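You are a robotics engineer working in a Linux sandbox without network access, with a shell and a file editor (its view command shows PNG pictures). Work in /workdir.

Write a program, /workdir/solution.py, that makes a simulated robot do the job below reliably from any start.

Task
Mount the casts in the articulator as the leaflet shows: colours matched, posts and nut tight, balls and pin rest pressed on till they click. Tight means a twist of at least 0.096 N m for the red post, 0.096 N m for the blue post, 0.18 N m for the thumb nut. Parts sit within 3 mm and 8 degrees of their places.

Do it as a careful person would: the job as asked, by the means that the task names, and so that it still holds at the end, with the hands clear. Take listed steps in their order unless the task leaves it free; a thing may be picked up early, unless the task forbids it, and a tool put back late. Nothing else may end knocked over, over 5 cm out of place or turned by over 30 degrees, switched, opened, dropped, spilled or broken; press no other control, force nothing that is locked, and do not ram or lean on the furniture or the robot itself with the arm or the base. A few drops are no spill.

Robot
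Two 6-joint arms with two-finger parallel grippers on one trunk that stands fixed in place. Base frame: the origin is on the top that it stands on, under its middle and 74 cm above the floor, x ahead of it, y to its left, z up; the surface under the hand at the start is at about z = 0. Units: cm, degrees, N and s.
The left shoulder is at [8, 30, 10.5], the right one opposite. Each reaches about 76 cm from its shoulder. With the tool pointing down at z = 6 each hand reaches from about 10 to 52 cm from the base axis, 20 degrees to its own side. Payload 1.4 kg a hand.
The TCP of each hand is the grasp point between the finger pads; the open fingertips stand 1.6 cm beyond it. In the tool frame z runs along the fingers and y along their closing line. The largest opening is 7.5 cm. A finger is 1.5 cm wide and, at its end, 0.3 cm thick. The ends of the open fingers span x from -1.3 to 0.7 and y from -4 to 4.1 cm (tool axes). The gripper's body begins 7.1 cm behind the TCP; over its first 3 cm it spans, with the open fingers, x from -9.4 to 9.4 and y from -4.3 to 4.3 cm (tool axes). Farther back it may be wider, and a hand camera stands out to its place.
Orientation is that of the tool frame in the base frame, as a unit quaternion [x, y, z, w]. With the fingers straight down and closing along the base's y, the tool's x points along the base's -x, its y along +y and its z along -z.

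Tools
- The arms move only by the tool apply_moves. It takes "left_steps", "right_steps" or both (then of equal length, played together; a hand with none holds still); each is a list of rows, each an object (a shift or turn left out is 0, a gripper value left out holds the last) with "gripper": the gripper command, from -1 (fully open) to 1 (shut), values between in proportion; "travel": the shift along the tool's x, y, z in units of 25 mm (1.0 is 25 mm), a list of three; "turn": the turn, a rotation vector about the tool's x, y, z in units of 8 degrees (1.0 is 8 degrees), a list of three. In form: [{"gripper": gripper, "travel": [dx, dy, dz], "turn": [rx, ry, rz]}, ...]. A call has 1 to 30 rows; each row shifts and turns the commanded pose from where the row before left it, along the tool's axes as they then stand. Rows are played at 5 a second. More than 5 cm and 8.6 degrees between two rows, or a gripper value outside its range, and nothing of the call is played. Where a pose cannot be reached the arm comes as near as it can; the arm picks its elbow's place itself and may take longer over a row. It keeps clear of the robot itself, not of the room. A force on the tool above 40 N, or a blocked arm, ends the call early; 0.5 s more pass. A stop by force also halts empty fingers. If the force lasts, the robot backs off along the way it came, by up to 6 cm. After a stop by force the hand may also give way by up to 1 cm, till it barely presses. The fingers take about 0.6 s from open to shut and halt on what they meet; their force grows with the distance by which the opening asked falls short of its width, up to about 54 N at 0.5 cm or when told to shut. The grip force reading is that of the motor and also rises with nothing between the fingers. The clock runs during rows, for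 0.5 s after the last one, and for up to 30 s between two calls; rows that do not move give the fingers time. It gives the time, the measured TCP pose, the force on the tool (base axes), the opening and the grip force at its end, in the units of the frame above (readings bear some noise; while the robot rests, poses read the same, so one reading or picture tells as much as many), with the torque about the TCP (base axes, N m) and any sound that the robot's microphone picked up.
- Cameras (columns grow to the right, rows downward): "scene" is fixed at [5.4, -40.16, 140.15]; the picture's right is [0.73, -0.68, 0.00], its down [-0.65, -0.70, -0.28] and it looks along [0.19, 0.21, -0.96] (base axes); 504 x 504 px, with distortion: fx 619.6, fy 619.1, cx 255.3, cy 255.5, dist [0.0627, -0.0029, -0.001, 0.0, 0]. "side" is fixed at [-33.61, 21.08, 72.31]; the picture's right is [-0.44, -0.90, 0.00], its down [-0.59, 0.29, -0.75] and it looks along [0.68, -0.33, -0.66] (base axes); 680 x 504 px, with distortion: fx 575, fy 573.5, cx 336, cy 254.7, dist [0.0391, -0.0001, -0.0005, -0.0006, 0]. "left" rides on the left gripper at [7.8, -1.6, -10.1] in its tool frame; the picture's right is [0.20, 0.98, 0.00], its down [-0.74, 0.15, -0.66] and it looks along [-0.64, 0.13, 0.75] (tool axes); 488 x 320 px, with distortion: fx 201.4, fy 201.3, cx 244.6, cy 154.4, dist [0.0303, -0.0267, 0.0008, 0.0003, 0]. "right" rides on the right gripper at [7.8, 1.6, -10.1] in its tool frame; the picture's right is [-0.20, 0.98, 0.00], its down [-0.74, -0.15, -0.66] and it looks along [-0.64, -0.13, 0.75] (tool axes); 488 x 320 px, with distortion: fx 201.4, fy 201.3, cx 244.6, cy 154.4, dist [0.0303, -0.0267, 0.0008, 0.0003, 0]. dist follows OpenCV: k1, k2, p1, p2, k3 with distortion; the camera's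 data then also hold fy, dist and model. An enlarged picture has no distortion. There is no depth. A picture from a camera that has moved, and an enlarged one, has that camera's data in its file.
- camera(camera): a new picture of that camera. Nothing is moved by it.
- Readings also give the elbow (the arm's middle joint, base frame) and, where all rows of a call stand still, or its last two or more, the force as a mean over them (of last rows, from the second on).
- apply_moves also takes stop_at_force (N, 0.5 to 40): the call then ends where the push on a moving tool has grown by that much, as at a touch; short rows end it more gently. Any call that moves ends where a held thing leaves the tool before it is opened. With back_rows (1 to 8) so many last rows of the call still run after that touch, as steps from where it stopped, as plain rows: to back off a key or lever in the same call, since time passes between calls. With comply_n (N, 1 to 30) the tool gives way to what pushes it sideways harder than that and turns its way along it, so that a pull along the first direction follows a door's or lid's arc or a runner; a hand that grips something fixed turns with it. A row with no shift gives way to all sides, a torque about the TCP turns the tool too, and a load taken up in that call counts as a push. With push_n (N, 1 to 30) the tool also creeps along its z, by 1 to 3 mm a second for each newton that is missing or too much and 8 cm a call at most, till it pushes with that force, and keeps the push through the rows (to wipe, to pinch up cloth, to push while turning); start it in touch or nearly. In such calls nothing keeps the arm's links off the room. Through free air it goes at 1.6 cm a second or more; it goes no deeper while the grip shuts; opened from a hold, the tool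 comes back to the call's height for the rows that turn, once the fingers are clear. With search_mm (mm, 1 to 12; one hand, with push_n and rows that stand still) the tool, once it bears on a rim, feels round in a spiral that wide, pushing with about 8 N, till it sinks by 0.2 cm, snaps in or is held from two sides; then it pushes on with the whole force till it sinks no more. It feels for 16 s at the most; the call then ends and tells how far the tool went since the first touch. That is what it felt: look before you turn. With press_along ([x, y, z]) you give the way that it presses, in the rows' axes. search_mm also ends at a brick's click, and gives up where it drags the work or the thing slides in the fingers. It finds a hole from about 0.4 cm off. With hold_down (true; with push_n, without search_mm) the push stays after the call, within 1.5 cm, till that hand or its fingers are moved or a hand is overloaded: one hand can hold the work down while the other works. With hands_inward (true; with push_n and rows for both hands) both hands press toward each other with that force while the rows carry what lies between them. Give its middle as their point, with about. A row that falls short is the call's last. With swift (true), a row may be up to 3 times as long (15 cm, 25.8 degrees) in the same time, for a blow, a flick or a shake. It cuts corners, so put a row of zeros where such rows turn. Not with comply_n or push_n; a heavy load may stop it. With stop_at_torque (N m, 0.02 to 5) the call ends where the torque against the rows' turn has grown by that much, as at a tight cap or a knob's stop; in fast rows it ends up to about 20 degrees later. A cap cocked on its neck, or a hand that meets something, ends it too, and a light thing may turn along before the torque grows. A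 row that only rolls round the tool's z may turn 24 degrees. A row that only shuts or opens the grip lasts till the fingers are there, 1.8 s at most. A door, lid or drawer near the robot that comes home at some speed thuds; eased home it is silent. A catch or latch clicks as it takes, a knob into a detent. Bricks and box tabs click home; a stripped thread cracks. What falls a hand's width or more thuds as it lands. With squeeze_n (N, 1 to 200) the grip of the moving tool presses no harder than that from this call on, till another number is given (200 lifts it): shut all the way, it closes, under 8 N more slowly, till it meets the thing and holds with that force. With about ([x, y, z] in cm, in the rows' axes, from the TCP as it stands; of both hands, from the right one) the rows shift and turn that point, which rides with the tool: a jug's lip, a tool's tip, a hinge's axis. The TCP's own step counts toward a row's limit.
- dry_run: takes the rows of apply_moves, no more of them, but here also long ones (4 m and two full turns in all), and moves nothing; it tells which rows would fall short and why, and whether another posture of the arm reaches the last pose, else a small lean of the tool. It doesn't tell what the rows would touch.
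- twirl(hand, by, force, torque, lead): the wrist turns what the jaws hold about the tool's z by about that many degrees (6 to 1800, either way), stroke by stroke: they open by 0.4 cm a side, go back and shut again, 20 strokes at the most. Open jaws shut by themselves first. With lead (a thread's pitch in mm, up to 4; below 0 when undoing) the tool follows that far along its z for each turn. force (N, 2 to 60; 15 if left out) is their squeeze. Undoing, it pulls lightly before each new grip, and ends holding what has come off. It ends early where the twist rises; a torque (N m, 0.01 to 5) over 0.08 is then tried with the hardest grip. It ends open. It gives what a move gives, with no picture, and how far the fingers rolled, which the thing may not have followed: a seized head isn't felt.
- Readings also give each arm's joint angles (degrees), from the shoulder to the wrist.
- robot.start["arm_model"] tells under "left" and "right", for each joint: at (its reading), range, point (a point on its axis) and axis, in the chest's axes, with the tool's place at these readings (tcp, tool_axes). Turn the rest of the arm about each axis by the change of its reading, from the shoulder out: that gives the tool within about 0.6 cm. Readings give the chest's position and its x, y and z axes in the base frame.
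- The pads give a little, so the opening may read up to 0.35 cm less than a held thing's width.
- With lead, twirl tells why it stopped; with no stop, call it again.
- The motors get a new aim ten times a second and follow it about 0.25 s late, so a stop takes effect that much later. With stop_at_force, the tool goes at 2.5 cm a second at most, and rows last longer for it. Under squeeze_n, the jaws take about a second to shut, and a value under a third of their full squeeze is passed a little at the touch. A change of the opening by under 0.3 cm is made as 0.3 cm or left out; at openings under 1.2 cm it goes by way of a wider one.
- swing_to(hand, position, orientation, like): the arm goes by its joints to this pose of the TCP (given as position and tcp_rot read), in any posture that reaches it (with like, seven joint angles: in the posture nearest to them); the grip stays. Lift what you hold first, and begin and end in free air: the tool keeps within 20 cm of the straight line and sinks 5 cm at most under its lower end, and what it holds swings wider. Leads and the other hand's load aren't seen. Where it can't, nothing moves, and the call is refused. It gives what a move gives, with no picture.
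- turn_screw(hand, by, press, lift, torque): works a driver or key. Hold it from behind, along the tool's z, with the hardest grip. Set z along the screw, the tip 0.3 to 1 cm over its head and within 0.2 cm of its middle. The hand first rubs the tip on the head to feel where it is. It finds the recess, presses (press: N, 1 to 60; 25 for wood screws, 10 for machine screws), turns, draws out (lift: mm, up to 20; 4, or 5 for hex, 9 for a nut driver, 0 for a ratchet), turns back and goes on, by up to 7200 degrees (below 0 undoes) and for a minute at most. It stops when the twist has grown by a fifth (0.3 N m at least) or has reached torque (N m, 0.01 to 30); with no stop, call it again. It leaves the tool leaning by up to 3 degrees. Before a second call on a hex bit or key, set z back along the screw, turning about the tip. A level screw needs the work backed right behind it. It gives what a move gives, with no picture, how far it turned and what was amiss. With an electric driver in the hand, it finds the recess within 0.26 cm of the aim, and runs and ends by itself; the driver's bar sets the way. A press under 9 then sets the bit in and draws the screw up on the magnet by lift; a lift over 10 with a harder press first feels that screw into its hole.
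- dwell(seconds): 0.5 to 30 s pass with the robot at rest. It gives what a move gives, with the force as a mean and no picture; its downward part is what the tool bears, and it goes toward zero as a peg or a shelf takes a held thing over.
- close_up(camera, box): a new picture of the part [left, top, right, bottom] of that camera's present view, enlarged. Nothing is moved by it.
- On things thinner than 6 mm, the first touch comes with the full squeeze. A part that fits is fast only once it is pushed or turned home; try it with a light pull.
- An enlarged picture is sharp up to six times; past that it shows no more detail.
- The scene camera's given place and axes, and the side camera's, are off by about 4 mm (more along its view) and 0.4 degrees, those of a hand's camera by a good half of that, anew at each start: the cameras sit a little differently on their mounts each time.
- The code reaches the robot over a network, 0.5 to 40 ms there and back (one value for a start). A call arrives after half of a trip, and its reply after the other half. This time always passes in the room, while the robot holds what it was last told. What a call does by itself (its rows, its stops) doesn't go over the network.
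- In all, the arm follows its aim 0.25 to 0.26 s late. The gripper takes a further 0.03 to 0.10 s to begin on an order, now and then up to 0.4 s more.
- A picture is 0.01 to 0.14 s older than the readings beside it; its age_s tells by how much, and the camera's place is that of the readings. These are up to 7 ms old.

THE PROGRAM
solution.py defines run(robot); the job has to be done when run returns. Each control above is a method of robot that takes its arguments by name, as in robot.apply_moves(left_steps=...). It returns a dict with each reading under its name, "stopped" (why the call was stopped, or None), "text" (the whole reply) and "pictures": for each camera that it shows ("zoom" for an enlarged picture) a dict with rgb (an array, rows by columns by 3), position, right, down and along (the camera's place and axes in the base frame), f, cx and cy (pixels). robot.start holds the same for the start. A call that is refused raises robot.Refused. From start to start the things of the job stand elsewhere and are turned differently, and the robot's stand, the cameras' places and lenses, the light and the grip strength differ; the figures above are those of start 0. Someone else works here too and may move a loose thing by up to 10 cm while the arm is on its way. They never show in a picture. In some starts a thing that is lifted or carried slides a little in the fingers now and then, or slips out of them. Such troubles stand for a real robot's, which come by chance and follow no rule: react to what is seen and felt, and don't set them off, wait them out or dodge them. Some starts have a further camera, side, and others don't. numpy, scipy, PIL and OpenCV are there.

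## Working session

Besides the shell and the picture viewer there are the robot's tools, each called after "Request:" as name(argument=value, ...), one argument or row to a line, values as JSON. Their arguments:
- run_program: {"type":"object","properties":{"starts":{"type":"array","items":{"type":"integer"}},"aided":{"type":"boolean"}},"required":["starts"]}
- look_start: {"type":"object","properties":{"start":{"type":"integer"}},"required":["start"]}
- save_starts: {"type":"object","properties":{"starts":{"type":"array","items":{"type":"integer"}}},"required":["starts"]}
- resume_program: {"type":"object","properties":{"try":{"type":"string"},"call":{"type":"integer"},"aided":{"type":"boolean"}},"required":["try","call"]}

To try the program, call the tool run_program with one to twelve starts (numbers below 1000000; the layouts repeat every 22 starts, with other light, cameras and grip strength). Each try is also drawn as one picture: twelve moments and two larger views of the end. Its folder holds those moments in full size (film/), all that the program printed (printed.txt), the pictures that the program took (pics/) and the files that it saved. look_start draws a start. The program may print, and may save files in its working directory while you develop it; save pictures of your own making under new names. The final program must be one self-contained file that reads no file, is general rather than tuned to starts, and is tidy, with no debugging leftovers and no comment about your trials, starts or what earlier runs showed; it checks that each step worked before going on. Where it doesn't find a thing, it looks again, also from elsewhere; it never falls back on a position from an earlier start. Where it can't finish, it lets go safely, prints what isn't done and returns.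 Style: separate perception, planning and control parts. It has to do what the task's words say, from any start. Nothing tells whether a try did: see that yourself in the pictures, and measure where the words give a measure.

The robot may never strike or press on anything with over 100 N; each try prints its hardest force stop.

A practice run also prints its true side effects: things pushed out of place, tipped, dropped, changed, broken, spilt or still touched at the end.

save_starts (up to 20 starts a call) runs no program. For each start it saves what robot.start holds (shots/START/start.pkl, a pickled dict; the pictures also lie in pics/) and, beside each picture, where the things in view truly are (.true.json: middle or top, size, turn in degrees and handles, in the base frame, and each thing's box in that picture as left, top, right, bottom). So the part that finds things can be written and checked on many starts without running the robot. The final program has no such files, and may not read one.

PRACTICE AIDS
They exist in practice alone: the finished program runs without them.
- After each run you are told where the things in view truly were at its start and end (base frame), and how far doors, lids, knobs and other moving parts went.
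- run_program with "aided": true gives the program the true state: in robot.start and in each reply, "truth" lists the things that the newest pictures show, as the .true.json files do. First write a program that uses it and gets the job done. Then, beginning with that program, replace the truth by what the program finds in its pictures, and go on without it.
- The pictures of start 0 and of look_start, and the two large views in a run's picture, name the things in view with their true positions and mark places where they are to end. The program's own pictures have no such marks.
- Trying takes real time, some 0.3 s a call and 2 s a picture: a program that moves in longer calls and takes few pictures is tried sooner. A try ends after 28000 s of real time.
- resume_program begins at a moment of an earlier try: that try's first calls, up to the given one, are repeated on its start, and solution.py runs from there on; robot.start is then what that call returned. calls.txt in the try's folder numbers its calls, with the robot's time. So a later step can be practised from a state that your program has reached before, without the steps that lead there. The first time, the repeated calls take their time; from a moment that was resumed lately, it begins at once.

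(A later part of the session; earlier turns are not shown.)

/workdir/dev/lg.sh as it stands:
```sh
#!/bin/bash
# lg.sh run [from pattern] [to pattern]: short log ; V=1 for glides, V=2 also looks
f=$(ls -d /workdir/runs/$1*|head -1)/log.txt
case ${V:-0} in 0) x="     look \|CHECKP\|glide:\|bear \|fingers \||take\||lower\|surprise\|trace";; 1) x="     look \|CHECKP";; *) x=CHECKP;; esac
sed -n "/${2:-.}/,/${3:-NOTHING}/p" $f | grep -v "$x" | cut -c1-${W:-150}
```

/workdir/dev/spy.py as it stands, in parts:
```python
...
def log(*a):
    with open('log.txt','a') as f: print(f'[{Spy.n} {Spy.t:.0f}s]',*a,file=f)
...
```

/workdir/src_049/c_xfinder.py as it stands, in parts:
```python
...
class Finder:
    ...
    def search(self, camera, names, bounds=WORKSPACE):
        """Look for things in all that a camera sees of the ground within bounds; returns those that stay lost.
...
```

```bash
cd /workdir && cat src/i_job.py src/f_steps.py src/c_weyes.py
```

```text
# ======================================================================================
# The job
# ======================================================================================

ATTEMPTS = 10


class Job:
    """Goes through the leaflet's steps, and gets over what goes wrong in each."""

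    def __init__(self, robot):
        self.bench = Bench(robot)
        self.belief, self.placed, self.done = self.bench.belief, set(), []

    def survey(self):
        bench = self.bench
        lost = bench.finder.search("scene", [name for name in SHAPES if name not in IN_BOARD])
        for arm in bench.arms.values():
            bench.park(arm, PARKINGS[0])
        with contextlib.suppress(Trouble):
            bench.find(lost)

    def get_ready(self):
        """Measure the errors of both arms, and slide the base a little if a stud is too near an arm's foot."""
        bench = self.bench
        for side in sorted(set(SIDES) - bench.calibrated, reverse=True):
            bench.use(side)
        leg = None if self.placed or bench.base_slid or self.belief.root(STEPS[0].name) else bench.planner.room_for_posts()
        if leg:
            bench.slide_base(leg)

    def keep_track(self):
        """Find again whatever has been moved or lost."""
        loose = self.bench.finder.loose()
        known = self.belief.known(loose)
        lost = self.bench.finder.gone("scene", known) + [n for n in loose if n not in known and n not in SCENERY]
        if lost:
            self.bench.find(lost)

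    def attempt(self, step):
        bench = self.bench
        self.keep_track()
        self.get_ready()
        if step.name not in self.placed:
            if self.belief.root(step.name) is None:
                bench.fetch(step)
            bench.place(step)
            self.placed.add(step.name)
        if step.turns:
            (Screwing if step.onto[0] == "base" else StackScrewing)(bench, step).run()
        if step.pressed:
            bench.click_on(step)

    def recover(self, step, trouble):
        """Get the hand clear, find out where the part is, and put it down if it needs a new grip."""
        bench, name = self.bench, step.name
        held = self.belief.root(name)
        arm = bench.arms[held or bench.planner.working or "left"]
        arm.call("dwell", seconds=0.5)
        aside, height, _ = bench.astray(step)
        if held and arm.opening > bench.leg.grip.width - 0.7:
            bench.rise(arm, max(step.entry + 1 - height, 1) if aside < 1.5 else 1)
        else:
            arm.fingers(min(max(arm.opening, 1) + 1.3, FULL_OPENING))
            bench.rise(arm, 3)
            if held:
                self.find_dropped(step, arm, aside < 0.6)
        if isinstance(trouble, Unseen):
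            self.relocate(trouble.name)
        if self.belief.root(name) and not (isinstance(trouble, Unseen) and bench.leg.last):
            self.put_away(name)

    def put_away(self, name, fall=0.0):
        bench = self.bench
        legs = bench.planner.put_away(bench.leg.side, name, bench.leg.grip, fall)
        if legs:
            bench.leave(name, legs[0])

    def find_dropped(self, step, arm, over_seat):
        """A part that slipped out right over its seat may have gone on by itself, or likewise back into the board."""
        bench, name = self.bench, step.name
        from_board = inverse(self.belief.pose("board") @ IN_BOARD.get(name, pose())) @ self.belief.pose(name)
        if over_seat:
            self.belief.put(name, "base", pose(np.add(step.seat, step.rest * Z)), spread((0.2, 0.2, 0.3), 3))
            bench.check_seated(arm, step)
            self.placed.add(name)
        elif name in IN_BOARD and norm(from_board[:2, 3]) < 1:
            bench.finder.put_in_board(name)
        else:
            bench.finder.lose(name)

    def relocate(self, name):
        """Search for a thing; one that stood in the board may have been moved with that."""
        self.placed.discard(name)
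        if self.belief.frames[name].parent == "board":
            self.bench.find(["board"])
        self.bench.find([name])

    def do(self, step):
        trouble = None
        for attempt in range(ATTEMPTS):
            self.bench.planner.restless = 0.7 * max(attempt - 1, 0)
            try:
                if trouble:
                    self.recover(step, trouble)
                self.attempt(step)
                self.done.append(step.name)
                return
            except Trouble as new:
                trouble = new
        self.give_up(step)
        raise trouble

    def give_up(self, step):
        """Leave the part on the table if it is still in the hand."""
        with contextlib.suppress(Trouble):
            self.recover(step, Trouble())
        for fall in (0.0, 0.6, 1.2):
            with contextlib.suppress(Trouble):
                if self.belief.root(step.name):
                    self.put_away(step.name, fall)

    def withdraw(self):
        for arm in self.bench.arms.values():
            with contextlib.suppress(Trouble):
                self.bench.park(arm, PARKINGS[0])


def run(robot):
    job = Job(robot)
    try:
        job.survey()
        for step in STEPS:
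            job.do(step)
    except Trouble as trouble:
        print(f"Stopped: {trouble}. Not done: {', '.join(step.name for step in STEPS if step.name not in job.done)}.")
    job.withdraw()
# ======================================================================================
# Planning: the leaflet's steps
# ======================================================================================


@dataclass
class Step:
    """How one part goes on. Its seat is given in the base's frame, and the heights count from there.

    The part first meets what it goes onto at the height entry, and sinks to the height rest;
    it counts as on where it stops no more than leeway above that. One that stops below the height
    bevel takes a push (N).
    One that is screwed goes on by so many turns, till it bears the twist (N m).
    """
    name: str
    seat: tuple
    onto: tuple
    entry: float
    rest: float = 0.0
    leeway: float = 0.35
    bevel: float = 0.0
    push: int = 6
    lift: float = 1.5
    squeeze: float = 20.0
    pressed: bool = False
    turns: int = 0
    twist: float = 0.0


STEPS = [
    Step("blue post", (5.5, 5.8, 1.5), ("base",), 1.2, 0.42, lift=2.0, squeeze=25, turns=4, twist=0.096),
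    Step("red post", (-5.5, 5.8, 1.5), ("base",), 1.2, 0.42, lift=2.0, squeeze=25, turns=4, twist=0.096),
    Step("beam", (0, 5.8, 8.3), ("base", "red post", "blue post"), 2.0, squeeze=30),
    Step("blue ball", (5.5, 5.8, 9.3), ("blue post", "beam"), 1.0, 0.2, 0.4, bevel=1.5, push=9, squeeze=35, pressed=True),
    Step("red ball", (-5.5, 5.8, 9.3), ("red post", "beam"), 1.0, 0.2, 0.4, bevel=1.5, push=9, squeeze=35, pressed=True),
    Step("green plate", (0, 0, 1.5), ("base",), 0.6, bevel=0.56),
    Step("pin rest", (0, -6.8, 1.5), ("base",), 0.7, 0.2, bevel=0.66, pressed=True),
    Step("lower cast", (0, 0, 2.5), ("green plate",), 0.6, bevel=0.56),
    Step("wax bite", (0, 0.55, 5.8), ("lower cast",), 0.5, leeway=0.45, squeeze=4),
    Step("upper cast", (0, 0, 6.4), ("wax bite", "lower cast"), 0.7),
    Step("orange plate", (0, 0, 10.15), ("upper cast",), 0.6, bevel=0.56),
    Step("upper arm", (0, 0, 10.85), ("orange plate", "red ball", "blue ball"), 2.1, squeeze=40),
    Step("incisal pin", (0, -6.8, 2.7), ("upper arm",), 9.6, lift=3.5, squeeze=30),
    Step("thumb nut", (0, 0, 12.05), ("orange plate", "upper arm"), 1.15, 0.57, turns=6, twist=0.18),
]
SEATS = {"base": np.eye(4)} | {step.name: pose(step.seat) for step in STEPS}




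# ======================================================================================
# Perception: looking at known things
# ======================================================================================

SIDES = ("left", "right")
SURE_MATCH = 0.58
SURPRISING = 20
MAST_POSE = pose((0, 0, 9), rot(-19 * DEG * Y))
MAST = Blob(np.array([(0, 0, 2, 5.2), (0, 0, 7, 4.2)] + [(*point(MAST_POSE, k * Z), 2.2) for k in range(0, 90, 2)]))


class Eyes:
    """Takes enlarged pictures, fits the things in them and hands the result to the belief."""

    def __init__(self, robot, belief):
        self.robot, self.belief = robot, belief
        self.lenses = {name: Picture(robot.start["pictures"][name]) for name in SIDES + ("scene",)}
        self.openings = {side: robot.start[f"{side}_grip_width"] for side in SIDES}
        self.viewpoints, self.random = {}, np.random.default_rng(0)
        belief.put("scene camera", None, self.lenses["scene"].read_pose, spread((0.35, 0.35, 0.6), 0.35))
        for side in SIDES:
            mount = inverse(reading_pose(robot.start, side)) @ self.lenses[side].read_pose
            belief.put(f"{side} camera", side, mount, spread((0.22, 0.22, 0.3), 0.3))

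    def picture(self, camera, points, margin):
        """An enlarged picture around points of the room, with a margin in cm."""
        lens = self.lenses[camera]
        seen = carry(inverse(self.belief.pose(f"{camera} camera")), points)
        pixels = lens.project(seen).clip(0, lens.size)
        reach = (pixels.max(0) - pixels.min(0)) / 2 + margin * lens.focal / max(np.median(seen[:, 2]), 5)
        half = lens.size / 2 * np.clip((2 * reach / lens.size).max(), 1 / 6, 0.995)
        middle = np.clip((pixels.max(0) + pixels.min(0)) / 2, half + 0.1, lens.size - half - 0.1)
        reply = self.robot.close_up(camera=camera, box=np.r_[middle - half, middle + half].tolist())
        return Picture(reply["pictures"]["zoom"])

    def whole_picture(self, camera):
        reply = self.robot.close_up(camera=camera, box=[0, 0, *self.lenses[camera].size.tolist()])
        return Picture(reply["pictures"]["zoom"])

    def look(self, camera, names, focus=None):
        """Look at the named things, or at points of them; returns how well each one matched."""
        if focus is None:
            focus = np.vstack([carry(self.belief.pose(n), SHAPES[n].corners) for n in names])
        doubt = np.sqrt(self.belief.expect(names, f"{camera} camera")[1].diagonal().reshape(-1, 6)[:, :3].sum(1).max())
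        return self.study(self.picture(camera, focus, 0.7 + 2.5 * doubt), camera, names)

    def see_fingers(self, side):
        """Learn how a hand's camera sits on its mount from where the fingertips show."""
        belief, frame, shape = self.belief, f"{side} camera", fingertips(self.openings[side])
        picture = self.picture(side, carry(belief.pose(side), shape.points), 1.0)
        poses, covariance = belief.expect([side], frame)
        fit, = fit_shapes(picture, [shape], poses, covariance + spread(0.15, 0.3), groups=[[0]])
        finding = side, frame, fit.pose, np.linalg.inv(spread(0.07, 1.5)), np.zeros(6)
        if fit.match > SURE_MATCH and belief.surprise(*finding) < SURPRISING:
            belief.absorb([finding])
        return fit

    def arms_in(self, camera):
        """What hides things from a camera: the arms' shapes, with their poses in its frame."""
        back = inverse(self.belief.pose(f"{camera} camera"))
        shapes = [(hand_shape(self.openings[side]), back @ self.belief.pose(side)) for side in SIDES]
        shapes.append((MAST, back))
        for side, hand in self.belief.hands.items():
            if side != camera:
                balls = arm_balls(hand, side, hand.joints, self.openings[side])
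                shapes.append((Blob(balls[(balls[:, 3] > 1.4) | (balls[:, 3] == 0.9)] + (0, 0, 0, 0.3)), back))
        return shapes

    def study(self, picture, camera, names):
        fits, subject = self.fit(picture, camera, names), names[0]
        if self.belief.root(subject) == camera and fits[subject].match < SURE_MATCH:
            if self.follow_slide(picture, camera, subject):
                fits = self.fit(picture, camera, names)
        self.absorb(camera, fits, subject)
        return fits

    def follow_slide(self, picture, camera, name):
        """Whether a held part plainly matches farther down in the fingers; then the belief moves it there."""
        belief, shape = self.belief, SHAPES[name]
        (T,), covariance = belief.expect([name], f"{camera} camera")
        down, arms = -belief.pose(name)[2, :3], self.arms_in(camera)
        covariance = covariance + leeway(shape, T) + block_diag(0.2 ** 2 * np.outer(down, down), np.zeros((3, 3)))
        best = max((fit_shapes(picture, [shape], [T @ pose(slide * down)], covariance, arms)[0]
                    for slide in np.arange(0, 0.5 * shape.radius + 0.4, 0.35)), key=lambda fit: fit.match * fit.good)
        slide = step_of(inverse(T) @ best.pose)[:3] @ down
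        if not best.good or best.match < SURE_MATCH or slide < 0.3:
            return False
        belief.frames[name].pose = belief.frames[name].pose @ pose(slide * down)
        belief.sag(name, 0.3)
        return True

    def fit(self, picture, camera, names):
        """Fit the named things, and the other parts in view, to a picture."""
        belief, frame = self.belief, f"{camera} camera"
        back = inverse(belief.pose(frame))
        known = {n: back @ belief.pose(n) for n in belief.known(SHAPES)}
        fitted = [n for n, T in known.items() if n in names or n not in SCENERY and shows(picture, SHAPES[n], T)]
        fitted = sorted(fitted, key=lambda n: (n not in names, -SHAPES[n].radius))[:max(len(names), 7)]
        others = self.arms_in(camera) + [(SHAPES[n], T) for n, T in known.items() if n not in fitted]
        shapes, (poses, covariance) = [SHAPES[n] for n in fitted], belief.expect(fitted, frame)
        covariance = covariance + block_diag(*map(leeway, shapes, poses))
        named = [k for k, n in enumerate(fitted) if n in names]
        groups = [[k for k, n in enumerate(fitted) if belief.root(n) != camera]] + [[k] for k in named]
        best = None
        for widen, scatter in self._searches(covariance):
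            doubt = widen ** 2 * covariance
            start = scatter * self.random.multivariate_normal(np.zeros(len(doubt)), doubt, check_valid="ignore", method="eigh")
            fits = fit_shapes(picture, shapes, poses, doubt, others, groups, start)
            score = sum(f.length * (f.match - 0.3) for f in fits) / (1 + 0.04 * widen)
            if best is None or score > best[0]:
                best = score, fits
            if all(best[1][k].match > SURE_MATCH or best[1][k].length < 12 * (k > 0) for k in named):
                break
        return dict(zip(fitted, best[1]))

    @staticmethod
    def _searches(covariance):
        """For each search in turn: how much wider than the doubt it is, and how far off it sets out."""
        turn = np.sqrt(covariance.diagonal().reshape(-1, 6)[:, 3:].sum(1).max())
        count = 10 if turn > 4.5 * DEG else 3 if turn > 3 * DEG else 0
        return [(1, 0), (3, 0)] + [(1, 0.8)] * count

    def absorb(self, camera, fits, subject):
        """Hand fits to the belief. Like views err alike, so each thing has an image that is a little off it.

        A surprising fit counts only for the subject of the look and for things that plainly match.
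        """
        belief, frame, findings = self.belief, f"{camera} camera", {}
        fits = {name: fit for name, fit in fits.items() if fit.good}
        for name, fit in fits.items():
            image, eye = f"{name} as {camera} sees it", inverse(fit.pose)[:3, 3]
            if image not in belief.frames:
                belief.put(image, name, np.eye(4), np.zeros((6, 6)))
            change = norm(eye - self.viewpoints.get(image, -1e3 * eye)) / norm(eye - SHAPES[name].centre)
            self.viewpoints[image] = eye
            offness = np.linalg.inv(fit.information / 4 + np.linalg.inv(leeway(SHAPES[name], fit.pose)))
            belief.fade(image, 0.97 * np.exp(-change / 0.6), offness)
            findings[name] = image, frame, fit.pose, fit.information, fit.gradient
        for name, fit in fits.items():
            plain = fit.match > SURE_MATCH and (name == subject or belief.frames[name].parent is None and fit.length > 8)
            for size in 0.05 * 1.6 ** np.arange(8):
                if belief.surprise(*findings[name]) < SURPRISING:
                    break
                if not plain:
                    del findings[name]
                    break
                if belief.root(name):
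                    belief.loosen(name, spread(size / 2, 12 * size))
                    belief.sag(name, 1.5 * size)
                elif belief.frames[name].parent or lies(belief.pose(name)):
                    belief.loosen(name, spread(size, 12 * size))
                else:
                    belief.stir(name, size, 4 * size)
                if camera in SIDES and belief.frames[name].parent is None:
                    belief.shake(camera, size)
        if findings:
            belief.absorb(list(findings.values()))


def leeway(shape, T):
    """How far off a shape at the pose T in a camera's frame may seem to be; most of all in its distance."""
    sight = inverse(T)[:3, 3] - shape.centre
    covariance = spread(0.06, 0.07 / shape.radius / DEG)
    covariance[:3, :3] += np.outer(sight, sight) * (0.06 / shape.radius) ** 2
    about_centre = adjoint(pose(shape.centre))
    return about_centre @ covariance @ about_centre.T


def shows(picture, shape, T):
    corners = carry(T, shape.corners[::3])
    return (picture.inside(picture.project(corners)) & (corners[:, 2] > 3)).mean() > 0.15
```

```bash
cd /workdir && cat src/b_things.py && sed -n 1,60p src/c_vision.py && cat dev/tr.py
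```

```text
def key_block(z, colour):
    return prism(mirrored((0.85, -0.9), (1.35, 0.9)), z, z + 0.6, colour, top=0.12)


def base_shape():
    plates = [prism(outline, 0.3, 1.5, "grey", 0.1, 0.1)
              for outline in (rectangle(-7.4, 7.4, 4.1, 7.5, 0.8), rectangle(-3.2, 3.2, -8.8, 4.4, 1.2))]
    studs = [prism(circle(0.3, x, 5.8), 1.5, 2.7, "grey", 0.08) for x in (-5.5, 5.5)]
    discs = [Mark(circle(1.3, x, 5.8), 1.5, colour) for x, colour in ((-5.5, "red"), (5.5, "blue"))]
    return Shape(plates + studs + [key_block(1.5, "grey"), prism(circle(0.5, 0, -6.8), 1.5, 2.2, "grey", 0.12)], discs)


def post_shape(colour):
    return Shape([prism(circle(0.9), 0, 6.75, colour), prism(circle(0.44), 6.75, 8.8, "grey", 0.12)])


def ball_shape(colour):
    return Shape([prism(circle(0.89), 0.03, 1.3, colour)], [Mark(circle(0.57), 0.03, colour, -1)], (1.88 * Z, 0.7))


def plate_shape(colour, top):
    return Shape([prism(circle(2.8), 0, 0.97, colour), top], [Mark(mirrored((0, -2.52), (0.42, -1.79)), 1.0, "white")])


def upper_arm_shape():
    sockets = [prism(rectangle(x, x + 2.57, 4.5, 7.07, 0.25), 0, 1.58, "black") for x in (-6.8, 4.23)]
    bars = [prism(rectangle(-1.19, 1.19, -5.77, 4.6), 0.36, 1.18, "grey"),
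            prism(rectangle(-4.23, 4.23, 4.6, 6.96), 0.36, 1.18, "grey")]
    holes = [Mark(circle(0.35), 1.18, "black"), Mark(circle(0.34, 0, -6.8), 1.58, "black")]
    return Shape(sockets + bars + [prism(circle(1.08, 0, -6.8), 0, 1.58, "grey")], holes)


CAST = mirrored((1.27, -2.8), (2.64, -1.19), (3.33, 1.77), (2.635, 2.79))
TEETH = mirrored((0.8, -2.0), (2.0, -1.2), (2.7, 0.2), (3.05, 1.7), (2.8, 2.2))
BITE = mirrored((0, -2.74), (1.45, -2.37), (2.7, -1.14), (3.3, 1.05), (3.04, 1.55), (0, 2.35))
SHEET = rectangle(-21, 21, 0, 30.3)
SHAPES = {
    "base": base_shape(),
    "board": Shape([prism(rectangle(-7.5, 7.5, -2.4, 2.4), 0, 0.8, "white"), prism(circle(1.1, 5.2), 0.8, 4.2, "white")],
                   [Mark(circle(0.46, 5.2), 4.2, "grey")]),
    "red post": post_shape("red"),
    "blue post": post_shape("blue"),
    "beam": Shape([prism(rectangle(-6.82, 6.82, -1.1, 1.1, 0.52), 0, 0.95, "grey")],
                  [Mark(circle(0.51, x), 0.97, "black") for x in (-5.5, 5.5)]),
    "red ball": ball_shape("red"),
    "blue ball": ball_shape("blue"),
    "green plate": plate_shape("green", key_block(0.99, "green")),
    "pin rest": Shape([prism(circle(1.5), 0, 1.12, "white")], [Mark(circle(0.5), 1.2, "grey")]),
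    "lower cast": Shape([prism(inset(CAST, 0.08), 0, 1.2, "white"), prism(CAST, 1.2, 2.28, "yellow"),
                         prism(TEETH, 2.27, 3.75, "yellow", drawn=False)]),
    "wax bite": Shape([prism(BITE, 0, 0.97, "red")], [Mark(inset(BITE, 0.24), 0.97, "red")]),
    "upper cast": Shape([prism(TEETH, -0.05, 1.31, "slate", drawn=False), prism(CAST, 1.3, 2.6, "slate"),
                         prism(inset(CAST, 0.03), 2.6, 3.68, "white"), key_block(3.69, "white")]),
    "orange plate": plate_shape("orange", prism(circle(0.29), 0.97, 3.0, "grey", 0.08)),
    "upper arm": upper_arm_shape(),
    "incisal pin": Shape([prism(circle(0.3), 0, 10.0, "grey"), prism(circle(0.71), 10.0, 11.58, "grey")]),
    "thumb nut": Shape([prism(circle(1.38), 0.55, 1.56, "black"), prism(circle(0.8), 0, 0.55, "black", drawn=False)],
                       [Mark(circle(0.42), 1.62, "black")]),
    "leaflet": Shape([prism(SHEET, -0.4, 0, "grey")]),
    "wax box": Shape([prism(rectangle(-9, 9, -4.5, 4.5), 0, 4, "red")], [Mark(rectangle(-9, 9, -4.5, -0.6), 4, "white")]),
    "putty tub": Shape([prism(circle(4.5), 0, 1.3, "white"), prism(circle(4.5), 1.3, 5.8, "blue", 0.4),
                        prism(circle(4.1), 5.8, 7.5, "blue")]),
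}
SCENERY = ("leaflet", "wax box", "putty tub")
IN_BOARD = {"red post": pose((-5.2, 0, 0.8)), "blue post": pose((0, 0, 0.8)), "incisal pin": pose((5.2, 0, 1.2))}
ROUND_PARTS = {"red post", "blue post", "red ball", "blue ball", "pin rest", "incisal pin", "thumb nut", "putty tub"}


def lies(T):
    return abs(T[2, 2]) < 0.45


def lying_pose(name, x, y, yaw, nod=0):
    """A round part on its side, with its middle over (x, y) and its top towards yaw, dipped by nod degrees."""
    shape = SHAPES[name]
    T = pose((x, y, 0), rot(yaw * Z) @ rot((nod + (87.6 if name == "incisal pin" else 90)) * DEG * Y)) @ pose(-shape.centre)
    return shifted(T, -carry(T, shape.corners)[:, 2].min() * Z)


def stances(name):
    """The ways in which a thing may rest on the table, with its middle over the origin."""
    upright = pose(rotation=rot(60 * DEG * X * (name == "leaflet")))
    upright = shifted(upright, -point(upright, SHAPES[name].centre) * (1, 1, 0))
    lying = lying_pose(name, 0, 0, 0)
    return [lying] if name == "incisal pin" else [lying, upright] if "post" in name or "ball" in name else [upright]


def fingertips(opening):
    """The ends of the fingers, as their hand's camera sees them."""
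    def solid(side, *rings, drawn=True):
        return Solid(np.array([level(rectangle(back, front, *sorted(side * (opening / 2 + np.array(across)))), z)
                               for z, back, front, across in rings]), "black", drawn)

    tip = (-1.0, -2.46, 0.67, (0, 0.63)), (0.14, -1.7, 0.52, (0, 0.39)), (1.46, -0.5, 0.57, (0, 0.26))
    root = [(z, -3.5, 0.7, (-0.1, 1.2)) for z in (-3.0, -0.9)]
    return Shape([solid(side, *rings, drawn=rings is tip) for side in (1, -1) for rings in (tip, root)])


def hand_shape(opening, margin=0.2):
    """The fingers and the hand's body, a little enlarged: they hide what is behind them."""
    def finger(side):
        rings = [level(rectangle(left - margin, 0.55 + margin,
                                 *sorted((side * (opening / 2 - margin / 2), side * (opening / 2 + thick + margin)))), z)
                 for z, left, thick in ((-4.7, -9.4, 2.4), (1.6 + margin, -1.0, 0.3))]
        return Solid(np.array(rings), "black", drawn=False)

    return Shape([finger(1), finger(-1), prism(rectangle(-9.4, 1, -6.5, 6.5), -8, -4.5, "black")])
# ======================================================================================
# Perception: fitting shapes to pictures
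# ======================================================================================


class Picture:
    """A picture without distortion, and the pose that the robot gives for its camera."""

    def __init__(self, data):
        self.rgb = np.ascontiguousarray(data["rgb"], np.float32)
        self.size = np.array(self.rgb.shape[1::-1])
        self.focal, self.centre = data["f"], np.array([data["cx"], data["cy"]]) - 0.5
        self.read_pose = camera_pose(data)
        self._gradients = {}

    def project(self, points):
        return self.focal * points[..., :2] / np.maximum(points[..., 2:], 0.5) + self.centre

    def inside(self, pixels, border=3):
        return ((pixels > border) & (pixels < self.size - 1 - border)).all(-1)

    def gradients(self, blur):
        """The colour gradients along columns and rows, and the brightness, at one blur."""
        if blur not in self._gradients:
            soft = cv2.GaussianBlur(self.rgb, (0, 0), blur)
            slopes = [cv2.Sobel(soft, cv2.CV_32F, dx, 1 - dx, scale=1 / 8) for dx in (1, 0)]
            self._gradients[blur] = *slopes, cv2.GaussianBlur(self.rgb.mean(2), (0, 0), 2 * blur) + 25
        return self._gradients[blur]


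def camera_pose(data):
    return pose(data["position"], rot(rotvec(np.array([data["right"], data["down"], data["along"]]).T)))


def sample(image, pixels):
    grid = np.ascontiguousarray(pixels, np.float32).reshape(pixels.shape[0], -1, 2)
    return cv2.remap(image, grid, None, cv2.INTER_LINEAR, borderMode=cv2.BORDER_REPLICATE).reshape(
        pixels.shape[:-1] + image.shape[2:])


@dataclass
class Outline:
    """The edge points of a shape that a picture should show."""
    points: np.ndarray
    pixels: np.ndarray
    normals: np.ndarray
    weights: np.ndarray
    rim: np.ndarray
    swell: np.ndarray


def visible_outline(picture, shape, T, others=()):
    """The outline of a shape at pose T in the camera's frame; others (shape, pose) may hide it."""
    eye = inverse(T)[:3, 3]
    points, tangents, lengths, outward, rim = shape.outline(eye)
    placed = carry(T, points)
    pixels = picture.project(placed)
    shown = np.flatnonzero(picture.inside(pixels) & (placed[:, 2] > 2))
    for other, P in [(shape, T), *others]:
        probes = carry(inverse(P) @ T, points[shown] + 0.04 * outward[shown])
import traceback
DEPTH=[0]
def brief(v):
    if isinstance(v,(Arm,)): return v.side
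    if isinstance(v,Step): return v.name
    if isinstance(v,Grip): return 'grip(tilt %.0f%s)'%(np.arccos(-v.pose[2,2].clip(-1,1))/DEG*np.sign(v.pose[2,0]+1e-9),' skew %.0f'%(v.skew/DEG) if v.skew else '')
    if isinstance(v,Leg): return f'leg({v.side} {brief(v.grip)} {v.goal[:3,3]} c{v.cost:.1f} {"last" if v.last else "relay"})'
    if isinstance(v,(float,np.floating)): return '%.2f'%v
    if isinstance(v,(list,tuple)): return '['+', '.join(map(brief,v))+']'
    if isinstance(v,(str,int,bool,Trouble)) or v is None: return str(v)
    return '.'
def traced(cls,name,after=None,quiet=False):
    f=getattr(cls,name)
    def g(self,*a,**k):
        if not quiet: log('|'*DEPTH[0]+name,*map(brief,a))
        DEPTH[0]+=1
        try: r=f(self,*a,**k)
        except Trouble as e:
            if not hasattr(e,'told'): e.told=1; log('|'*DEPTH[0]+'TROUBLE in',name,':',e,'@',[x.name for x in traceback.extract_tb(e.__traceback__) if x.name!='g'])
            raise
        finally: DEPTH[0]-=1
        if after:
            try: after(self,r,*a,**k)
            except KeyError: pass
        return r
    setattr(cls,name,g)
def seat_err(J,name):
    t=Spy.truth[name]; B=truth_pose('base'); B[2,3]=0; s=[s for s in STEPS if s.name==name][0]
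    c=point(inverse(B),t['centre']); T=J.belief.relative(name,'base')[0]
    log(f"   = {name}: true xy {c[:2]-s.seat[:2]-SHAPES[name].centre[:2]} z {t['foot_top_z']} yaw {wrap((t['yaw']-Spy.truth['base']['yaw'])*DEG)/DEG:.0f} tilt {t['tilt']} | belief {T[:3,3]-s.seat} yaw {yaw_of(T)/DEG:.1f} tilt {np.arccos(min(1,T[2,2]))/DEG:.1f}")
def _glide(arm,r,T,*a,**k):
    if k.get('learn')==False: log('   glide: miss',arm.pose[:3,3]-T[:3,3],'F',arm.force,*[(Spy.truth[n]['foot_top_z'][0],Spy.truth[n]['tilt']) for n in SHAPES if n in Spy.truth and arm.belief.root(n)==arm.side])
traced(Arm,'glide',_glide,True)
traced(Arm,'fingers',lambda arm,r,*a,**k:log('   fingers',arm.opening,r[arm.side+'_gripper_force'],k),True)
traced(Planner,'next_leg',lambda s,r,*a:log('   plan',brief(r),s.parking[0]/DEG),True); traced(Planner,'sweep',lambda s,r,*a:log('   sweep',brief(r)),True)
traced(Bench,'place',lambda J,r,step:step.name=='thumb nut' and log('PLACED nut'),True)
traced(Bench,'calibrate',lambda J,r,arm:log('   cal',arm.hand.values[:3],arm.hand.values[3:11]/DEG,'mount',J.belief.frames[arm.side+' camera'].pose[:3,3]))
traced(Bench,'reach_for',lambda J,r,arm,name,grip,lift:errs(J,name),True)
traced(Bench,'take',lambda J,r,arm,step,grip:log('   in hand',step_of(J.belief.frames[step.name].pose@grip.pose)/U6))
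traced(Bench,'line_up',lambda J,r,arm,name,onto,goal,h:seat_err(J,name),True)
traced(Bench,'lower',lambda J,r,arm,step,goal:seat_err(J,step.name))
traced(Bench,'set_down',lambda J,r,arm,name,T:errs(J,name)); traced(Bench,'leave',lambda J,r,name,leg:errs(J,name),True)
traced(Finder,'check_dip',lambda s,r,cam,n:log('   dip %.0f'%(np.arccos(s.belief.pose(n)[2,2])/DEG),Spy.truth.get(n,{}).get('tilt')),True)
traced(Bench,'push_on',lambda J,r,arm,step,g,aside:log('   sank to %.2f'%J.height(step.name,g),r,aside,*([Spy.truth[step.name]['foot_top_z'][0],Spy.truth[step.name]['tilt']] if step.name in Spy.truth else [])),True)
traced(Bench,'astray',lambda J,r,step:log('   astray %.2f %.2f %.1f'%(r[0],r[1],r[2]/DEG)),True)
def _tyaw(): return '%.0f'%(wrap((Spy.truth['upper cast']['yaw']-Spy.truth['base']['yaw'])*DEG)/DEG)
traced(Screwing,'stroke',lambda S,r,a,b,sq=200,push=0:log(f'   stroke {(b-a)/DEG:.0f} sq {sq} push {push} Tz {r:.3f} togo {S.to_go/TURN:.2f}',Spy.truth.get(S.name,{}).get('foot_top_z'),*([_tyaw()] if S.name=='thumb nut' else [])),True)
traced(StackScrewing,'stack_yaw',lambda S,r:log('   stack yaw %.1f true'%(r/DEG),_tyaw()),True)
traced(StackScrewing,'off_centre',lambda S,r:[log('   off centre',S.belief.pose('base')[:3,:3].T@r)]+[seat_err(S.bench,n) for n in ('upper arm','orange plate')],True)
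traced(Bench,'press',lambda J,r,step:seat_err(J,step.name)); traced(Arm,'bear_down',lambda arm,r,T,at,f:log('   bear',f,point(arm.pose,at)-point(T,at),arm.force),True); traced(Screwing,'run',lambda S,r:seat_err(S.bench,S.name))
traced(Bench,'slide_base',lambda J,r,leg:errs(J,'base')); traced(Bench,'find'); traced(Bench,'sight',None,True); traced(Bench,'check_seated',None,True)
traced(Finder,'search',lambda s,r,camera,names,*_:log('   search',camera,len(names),'lost',r),True)
traced(Finder,'gone',lambda s,r,cam,names:r and log('   gone',cam,r),True); traced(Arm,'swing',lambda s,r,q:log('   swing',s.side,((s.hand.joints-q)/DEG).round(1)),True)
traced(Eyes,'see_fingers',lambda s,r,side:log('   fingers seen m%.2f'%r.match,s.belief.frames[side+' camera'].pose[:3,3]),True); traced(Bench,'inspect'); traced(Guard,'note_halt',lambda s,r,*a:log('   halts',[h[1] for h in s.halts]),True)
traced(Bench,'look_down_on',lambda J,r,spot,d:log('   look down on',spot,r),True); traced(Arm,'back_out'); traced(Job,'recover'); traced(Job,'attempt',None,True)
def look_at(J,tag):
    p=J.eyes.picture('scene',carry(J.belief.pose('base'),np.array([[-8,-9,0],[8,9,14],[8,-9,0],[-8,9,14.]])),1); cv2.imwrite(f'scene_{tag}.png',p.rgb[:,:,::-1].astype(np.uint8))
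def _done(job,r,step):
    checkpoint(job,STEPS.index(step)+1); log('DONE',step.name,'cpu %.0f'%time.process_time(),time.strftime('%H:%M')); seat_err(job.bench,step.name)
traced(Job,'do',_done); traced(Job,'survey',lambda job,r:checkpoint(job,0))
def _sur(b,r,name,*a):
    if r>SURPRISING: log('     surprise',name,'%.0f'%r)
traced(Belief,'surprise',_sur,True)
_run=run
def run(robot):
    try: _run(Spy(robot)); log('END')
    except Exception: log('CRASH',traceback.format_exc()); raise
def go_on(robot,path,upto=99):
    job=restore(Spy(robot),path)
    try:
        for step in STEPS[len(job.done):upto]: job.do(step)
    except Trouble as e: log('STOPPED',e)
    except Exception: log('CRASH',traceback.format_exc()); raise
    job.withdraw(); log('END')
```

```bash
cd /workdir && V=2 W=170 dev/lg.sh 049_start205 "do orange plate" "do upper arm" | tail -40
```

```text
[707 926s] do orange plate
[708 926s]    plan leg(right grip(tilt 0) [ 30.44 -10.7   10.15] c2.4 last) -14.999999999999998
[708 926s] ||take right orange plate grip(tilt 0)
[710 934s]     look r orange plate m0.93 l27 d0.17
[714 936s]     look r orange plate m0.93 l31 d0.04
[716 939s]     look r orange plate m0.88 l31 d0.18
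[719 941s]     look r orange plate m0.81 l31 d0.07
[719 941s]   truth orange plate [40.7, -22.2, 1.5] yaw -95.0 tilt 0 [0.0, 3.0] belief [ 40.8  -22.52   1.51] yaw -94.9 tilt 0.0
[720 943s]    fingers 5.5 16.6 {'squeeze_n': 20.0}
[722 944s]     look r orange plate m0.80 l28 d0.12
[722 944s]    in hand [ 0.11 -0.02  0.21  0.29 -0.05 -0.08]
[722 944s] |||lower right orange plate .
[723 950s]     > apply_moves {'stopped': 'stopped in row 21 (right hand): the held thing left the tool; the commanded pose is now the measured one', 'stopped in row 21 (r
[723 950s] ||||TROUBLE in lower : a part slipped out of the right hand @ ['lower', 'go_over', 'go', 'travel', 'command', 'call']
[723 950s] |recover orange plate a part slipped out of the right hand
[724 951s]    astray 0.05 3.12 0.3
[725 952s]    fingers 2.46 0.0 {}
[727 953s]     look r upper cast m0.63 l58 d0.17 | orange plate m0.28 l32 d0.70 | base m0.54 l21 d0.13
[728 953s]     look s upper cast m0.99 l3 d0.16 | orange plate m0.81 l2 d0.06 | base m0.61 l49 d0.47
[728 953s]    astray 0.02 0.05 0.2
[729 953s] DONE orange plate cpu 226 05:37
[729 953s]    = orange plate: true xy [18.22 -3.57] z [0.0, 3.0] yaw -8 tilt 0 | belief [-0.04  0.11  0.  ] yaw -0.0 tilt 0.0
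[729 953s] do upper arm
```

```bash
cd /workdir && sed -n 60,208p src/c_vision.py | grep -n "good" -B6 -A6 | head -50; cat > dev/t90.py <<'E'
import re,glob,collections
rows=collections.defaultdict(list)
for f in sorted(glob.glob('runs/04[5-9]_start*/log.txt')):
    L=open(f).read().split('\n'); cur=None
    for i,l in enumerate(L):
        m=re.search(r'\] do (.*)$',l)
        if m: cur=m.group(1)
        if 'astray' in l and 'look' in L[i-1]:
            j=i-1; v=[]
            while 'look' in L[j] or 'surprise' in L[j] or 'swing' in L[j] or '> ' in L[j]:
                m=re.search(r'look (\w) .*?'+cur+r' m([\d.]+) l(\d+)',L[j])
                if m: v.append(f'{m.group(1)}{m.group(2)[1:]}/{m.group(3)}')
                j-=1
            rows[cur].append(','.join(v[::-1]))
for k,v in rows.items(): print(k,' '.join(sorted(v,key=lambda s:s[1:4])[:14]),'n',len(v),'minlen',sorted(int(x.split(',')[-1].split('/')[1]) for x in v if x)[:5])
E
python3 dev/t90.py
```

```text
74-    information: np.ndarray
75-    gradient: np.ndarray
76-    match: float
77-    length: float
78-
79-    @property
80:    def good(self):
81-        return self.match > 0.45 and self.length > 2
82-
83-
84-def first_guess(picture, outlines, poses, covariance, groups, scale):
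85-    """Steps that shift each group of outlines in turn onto the picture's edges."""
86-    steps = np.zeros(len(covariance))
blue post l.66/26 l.68/27 l.73/25 l.74/22 r.74/27 l.74/25 l.75/26 l.75/26 l.75/26 r.76/26 l.76/26 l.76/23 r.76/26 l.76/26 n 40 minlen [21, 22, 22, 22, 23]
red post l.67/26 l.71/26 l.72/25 l.72/27 l.73/24 l.73/26 l.73/25 r.74/26 r.74/27 r.75/27 r.75/27 r.75/27 l.76/27 r.76/26 n 40 minlen [19, 19, 20, 20, 20]
beam l.68/52 l.68/51 l.70/50 l.71/50 l.71/53 l.72/45 l.73/66 l.73/62 l.74/50 l.74/50 l.75/55 l.75/45 l.75/53 l.76/53 n 40 minlen [45, 45, 45, 46, 46]
blue ball l.21/18,s.00/0,l.71/14 l.59/13 l.61/11 l.62/13 l.62/15 r.62/12 l.64/15 l.66/15 r.66/15 l.66/13 l.66/14 l.67/13 l.70/15 l.71/14 n 38 minlen [8, 11, 11, 12, 12]
red ball l.51/10 r.55/11 l.56/12 r.62/15 r.63/11 l.64/14 r.65/15 r.66/15 r.66/11 r.67/8 l.69/15 r.70/15 r.70/15 r.73/11 n 37 minlen [8, 8, 8, 9, 10]
green plate l.62/16 l.65/17 r.71/10 l.72/38 l.76/35 l.77/35 l.77/39 l.78/34 l.79/32 r.80/36 l.80/39 l.80/37 l.80/7 l.81/40 n 37 minlen [3, 5, 6, 7, 7]
pin rest l.61/16 l.68/18 l.72/19 l.72/19 l.74/19 l.77/16 l.78/16 l.79/15 r.79/15 l.79/17 l.79/16 l.80/18 l.80/20 l.80/16 n 37 minlen [12, 12, 13, 13, 14]
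lower cast r.00/0,s.66/11 l.00/0,s.74/4 r.00/0,s.82/19 l.00/0,s.72/4 r.00/0,s.71/22 l.56/5 l.64/33 r.67/19 l.69/8 l.71/20 r.71/49 l.74/50 l.74/50 l.75/46 n 37 minlen [4, 4, 4, 5, 6]
wax bite l.35/57,s.45/1,l.63/43 r.35/61,s.00/0,r.79/49 l.48/51 r.48/63 l.49/50 l.54/52 l.55/54 l.56/54 l.56/42 l.56/44 l.59/53 l.61/45 l.62/40 l.62/46 n 38 minlen [22, 37, 37, 39, 40]
upper cast l.39/81,s.00/0,l.42/83,l.50/84 r.44/68,s.97/0,r.72/81 l.54/72 l.55/71 l.56/72 l.56/77 l.57/68 r.60/83 l.60/72 l.60/80 r.64/83 r.65/77 r.65/70 l.66/68 n 37 minlen [67, 67, 68, 68, 68]
orange plate r.28/32,s.81/2 r.79/30 l.79/33 l.80/34 l.80/32 l.80/32 l.80/35 l.81/34 l.82/35 l.82/37 l.83/32 l.83/31 r.83/36 r.84/36 n 36 minlen [2, 30, 30, 30, 31]
upper arm l.68/84 r.70/107 l.70/91 r.72/107 l.72/61 l.73/60 r.75/95 l.76/56 l.77/114 l.77/94 r.78/95 l.78/62 l.79/62 r.79/112 n 36 minlen [49, 52, 53, 56, 57]
incisal pin l.49/17 l.56/27 l.59/17 l.60/27 l.62/27 l.67/29 l.67/15 l.68/16 l.68/15 l.70/26 l.70/26 l.71/26 l.71/20 l.71/13 n 34 minlen [7, 7, 7, 7, 8]
thumb nut l.44/22,s.00/0,l.61/16 l.47/18 l.53/19 l.55/17 l.63/19 l.63/17 l.64/19 l.65/20 r.66/18 l.67/19 l.67/19 l.67/21 l.67/19 l.67/20 n 33 minlen [15, 15, 15, 16, 17]
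```

```bash
cd /workdir && sed -n 58,68p src/c_vision.py; grep -n "def \|^class " src/b_shapes.py src/c_belief.py src/e_room.py src/f_planner.py src/g_arm.py src/a_geometry.py | cut -c1-140; grep -n "IN_BOARD" src/*.py | cut -c1-200
```

```text
    shown = np.flatnonzero(picture.inside(pixels) & (placed[:, 2] > 2))
    for other, P in [(shape, T), *others]:
        probes = carry(inverse(P) @ T, points[shown] + 0.04 * outward[shown])
        its_eye, free = inverse(P)[:3, 3], np.ones(len(shown), bool)
        if (norm(np.cross(unit(probes - its_eye), other.centre - its_eye)) < other.radius).any():
            for solid in other.solids:
                free &= ~solid.blocks(its_eye, probes)
        shown = shown[free]
    along = (picture.project(placed[shown] + 0.01 * tangents[shown] @ T[:3, :3].T) - pixels[shown]) / 0.01
    normals = unit(along)[:, ::-1] * (1, -1)
    outside = picture.project(placed[shown] + 0.01 * outward[shown] @ T[:3, :3].T) - pixels[shown]
src/b_shapes.py:9:def circle(radius, x=0.0, y=0.0):
src/b_shapes.py:14:def rectangle(x0, x1, y0, y1, radius=0.0):
src/b_shapes.py:22:def mirrored(*right_half):
src/b_shapes.py:27:def inset(outline, by):
src/b_shapes.py:34:def level(outline, z):
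src/b_shapes.py:39:class Solid:
src/b_shapes.py:45:    def __post_init__(self):
src/b_shapes.py:58:    def edges(self):
src/b_shapes.py:66:    def contains(self, points):
src/b_shapes.py:69:    def entry(self, eye, points):
src/b_shapes.py:81:    def blocks(self, eye, points):
src/b_shapes.py:85:def prism(outline, z0, z1, colour, top=0.0, bottom=0.0, drawn=True):
src/b_shapes.py:94:class Mark:
src/b_shapes.py:101:    def covers(self, points):
src/b_shapes.py:107:def along_edges(a, b):
src/b_shapes.py:115:class Shape:
src/b_shapes.py:118:    def __init__(self, solids, marks=(), ball=None):
src/b_shapes.py:131:    def _solid_edges(self, solid):
src/b_shapes.py:138:        def buried(offset, solids=others):
src/b_shapes.py:141:        def seamless(face, other):
src/b_shapes.py:153:    def _mark_edges(mark):
src/b_shapes.py:159:    def outline(self, eye):
src/b_shapes.py:176:    def colours_seen(self, eye, points):
src/b_shapes.py:185:class Blob:
src/b_shapes.py:188:    def __init__(self, balls):
src/b_shapes.py:193:    def blocks(self, eye, points):
src/c_belief.py:8:def spread(shift, turn):
src/c_belief.py:13:def reading_pose(reading, side):
src/c_belief.py:17:def read_joints(chain, reading, side):
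src/c_belief.py:23:class HandError:
src/c_belief.py:34:    def __init__(self, chain, at, joints):
src/c_belief.py:40:    def footing(self):
src/c_belief.py:43:    def joint_errors(self, joints):
src/c_belief.py:47:    def true_pose(self, joints):
src/c_belief.py:50:    def joints_for(self, T):
src/c_belief.py:57:    def pose(self):
src/c_belief.py:60:    def slope(self):
src/c_belief.py:70:class Frame:
src/c_belief.py:77:class Belief:
src/c_belief.py:80:    def __init__(self):
src/c_belief.py:84:    def _grow(self, count):
src/c_belief.py:88:    def _reset(self, at, covariance):
src/c_belief.py:92:    def add_hand(self, side, chain, reading):
src/c_belief.py:96:    def put(self, name, parent, T, covariance):
src/c_belief.py:102:    def lose(self, name):
src/c_belief.py:106:    def known(self, names):
src/c_belief.py:109:    def loosen(self, name, covariance):
src/c_belief.py:113:    def _fade(self, at, kept, covariance):
src/c_belief.py:118:    def fade(self, name, kept, covariance):
src/c_belief.py:124:    def _loosen_level(self, name, covariance):
src/c_belief.py:128:    def stir(self, name, shift, turn):
src/c_belief.py:132:    def sag(self, name, depth):
src/c_belief.py:136:    def shake(self, side, turn):
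src/c_belief.py:141:    def hang(self, name, parent):
src/c_belief.py:149:    def follow(self, side, reading):
src/c_belief.py:160:    def root(self, name):
src/c_belief.py:164:    def pose(self, name):
src/c_belief.py:169:    def _slope(self, name):
src/c_belief.py:179:    def relative(self, name, other):
src/c_belief.py:184:    def expect(self, names, other):
src/c_belief.py:189:    def surprise(self, name, other, T, information, gradient):
src/c_belief.py:195:    def absorb(self, findings):
src/c_belief.py:215:    def insist(self, name, other, T, shift, turn):
src/e_room.py:1:def _finger_balls():
src/e_room.py:17:def hand_balls(opening, camera_side):
src/e_room.py:28:def link_balls(chain):
src/e_room.py:34:    def row(a, b, count, radius):
src/e_room.py:43:def placed_balls(T, balls):
src/e_room.py:48:def arm_balls(hand, side, joints, opening, load=None):
src/e_room.py:57:class Room:
src/e_room.py:60:    def __init__(self, boxes):
src/e_room.py:65:    def clearance(self, balls, table=0.0, most=5.0):
src/e_room.py:84:class Guard:
src/e_room.py:91:    def __init__(self, chain, side):
src/e_room.py:101:    def note_halt(self, joints, opening):
src/e_room.py:107:    def clearance(self, joints, opening):
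src/e_room.py:122:def joint_way(a, b, step=1.5):
src/e_room.py:127:def find_route(start, goal, clearance, draw, margin):
src/e_room.py:132:    def free(a, b):
src/e_room.py:143:    def grow(tree, aim, longest):
src/e_room.py:154:    def branch(tree):
src/f_planner.py:11:class Grip:
src/f_planner.py:24:    def opening(self):
src/f_planner.py:27:    def on(self, T):
src/f_planner.py:34:def grips_at(centre, heights, width, yaws=(0,), tilts=range(-50, 51, 10), cost=0.0):
src/f_planner.py:49:def side_grips(heights, width):
src/f_planner.py:63:def end_grips(length):
src/f_planner.py:69:def tip_presses(centre, radius):
src/f_planner.py:79:def both_ways(*yaws):
src/f_planner.py:83:def cast_grips(heights):
src/f_planner.py:87:def outline_grips(outline, heights):
src/f_planner.py:130:def alike(name, T):
src/f_planner.py:141:def all_grips(name, T):
src/f_planner.py:149:def solid_box(solid, margin):
src/f_planner.py:158:def box_balls(centre, halves, rounding):
src/f_planner.py:180:class Leg:
src/f_planner.py:189:class Planner:
src/f_planner.py:192:    def __init__(self, belief, finder):
src/f_planner.py:201:    def somehow(self, *plans):
src/f_planner.py:210:    def overhang(self, side, joints):
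src/f_planner.py:215:    def keeps_in(self, side, joints):
src/f_planner.py:218:    def parked(self, side):
src/f_planner.py:221:    def held(self, side):
src/f_planner.py:224:    def load(self, side):
src/f_planner.py:229:    def room(self, side, moved=None, parked=False):
src/f_planner.py:245:    def clearance(self, side, room, joints, opening, load=None, table=0.0):
src/f_planner.py:251:    def route(self, side, goal, opening):
src/f_planner.py:257:        def draw(random):
src/f_planner.py:262:        def anywhere(joints):
src/f_planner.py:265:        def over_table(joints):
src/f_planner.py:275:    def eased(self, side, T):
src/f_planner.py:282:    def over(self, side, T, heights, opening):
src/f_planner.py:291:    def tool_costs(self, side, tools, openings, room, lift):
src/f_planner.py:313:    def grip_costs(self, side, name, grips, T, lift, among=None):
src/f_planner.py:325:    def viewpoint(self, side, target, roll, distance=10):
src/f_planner.py:336:    def aside(self, side, joints, opening):
src/f_planner.py:345:    def approach(self, name, grips):
src/f_planner.py:354:    def change_cost(self, side):
src/f_planner.py:357:    def sweep(self, name, T, grips):
src/f_planner.py:373:    def handy_rests(self, name, T, sides, near):
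src/f_planner.py:389:    def transfer(self, name, T, goal, lift, drop):
src/f_planner.py:395:        def leg(side, take, give, to):
src/f_planner.py:403:        def cost(plan):
src/f_planner.py:421:    def put_away(self, side, name, grip, fall=0.0):
src/f_planner.py:431:    def bring_nearer(self, name, T, goal, lift, drop):
src/f_planner.py:441:    def room_for_posts(self):
src/f_planner.py:445:        def room_at(B):
src/f_planner.py:460:    def next_leg(self, step, seat):
src/f_planner.py:465:def spread_out(spots, apart, count):
src/f_planner.py:474:def resting_poses(name, T):
src/g_arm.py:11:class Trouble(Exception):
src/g_arm.py:15:class Halted(Trouble):
src/g_arm.py:19:class Touched(Trouble):
src/g_arm.py:23:class Unseen(Trouble):
src/g_arm.py:26:    def __init__(self, name):
src/g_arm.py:31:def rows_between(A, B, shift=4.8, turn=8.4 * DEG):
src/g_arm.py:39:class Arm:
src/g_arm.py:42:    def __init__(self, robot, side, belief, eyes, guard):
src/g_arm.py:50:    def pose(self):
src/g_arm.py:54:    def opening(self):
src/g_arm.py:58:    def force(self):
src/g_arm.py:62:    def twist(self):
src/g_arm.py:66:    def call(self, control, **arguments):
src/g_arm.py:91:    def lose_aim(self):
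src/g_arm.py:95:    def regain_aim(self):
src/g_arm.py:100:    def swing(self, joints):
src/g_arm.py:109:    def command(self, postures, gripper=None):
src/g_arm.py:119:    def _postures(self, way):
src/g_arm.py:126:    def _lead(self, goal):
src/g_arm.py:132:    def travel(self, route, opening=None):
src/g_arm.py:151:    def back_out(self, way):
src/g_arm.py:159:    def glide(self, T, pace=1.0, learn=True):
src/g_arm.py:170:    def relax(self):
src/g_arm.py:174:    def _give(self, joints, at, force):
src/g_arm.py:178:    def trace(self, way, push=0.0):
src/g_arm.py:184:    def bear_down(self, T, at, force):
src/g_arm.py:189:    def settle(self, T, at=(0, 0, 0), within=(0.06, 0.15), tries=5, pace=1.0):
src/g_arm.py:202:    def fingers(self, opening, **options):
src/g_arm.py:206:def gripper_value(opening):
src/a_geometry.py:28:def norm(v):
src/a_geometry.py:32:def unit(v):
src/a_geometry.py:36:def wrap(angle):
src/a_geometry.py:40:def rot(vector):
src/a_geometry.py:45:def rotvec(matrix):
src/a_geometry.py:49:def turn_onto(a, b):
src/a_geometry.py:55:def pose(position=(0, 0, 0), rotation=np.eye(3)):
src/a_geometry.py:62:def flat_pose(x, y, yaw=0.0, z=0.0):
src/a_geometry.py:66:def yaw_of(T):
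src/a_geometry.py:70:def inverse(T):
src/a_geometry.py:75:def carry(T, points):
src/a_geometry.py:80:def point(T, p):
src/a_geometry.py:84:def shifted(T, shift):
src/a_geometry.py:89:def turned(T, rotation, centre):
src/a_geometry.py:94:def nudge(step):
src/a_geometry.py:99:def step_of(T):
src/a_geometry.py:103:def adjoint(T):
src/a_geometry.py:111:def between(A, B, fractions):
src/a_geometry.py:118:def gap(A, B):
src/b_things.py:67:IN_BOARD = {"red post": pose((-5.2, 0, 0.8)), "blue post": pose((0, 0, 0.8)), "incisal pin": pose((5.2, 0, 1.2))}
src/c_xfinder.py:245:        for name in IN_BOARD:
src/c_xfinder.py:249:        self.belief.put(name, "board", IN_BOARD[name], spread((0.1, 0.1, 0.05), (0.7, 0.7, 0)))
src/c_xfinder.py:329:        if name in IN_BOARD and self.stands_in_board(overview, camera, name):
src/f_planner.py:233:        poses.update({n: self.belief.pose("board") @ T for n, T in IN_BOARD.items() if n not in known})
src/h_skills.py:209:        if name in IN_BOARD:
src/i_job.py:19:        lost = bench.finder.search("scene", [name for name in SHAPES if name not in IN_BOARD])
src/i_job.py:84:        from_board = inverse(self.belief.pose("board") @ IN_BOARD.get(name, pose())) @ self.belief.pose(name)
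src/i_job.py:89:        elif name in IN_BOARD and norm(from_board[:2, 3]) < 1:
```

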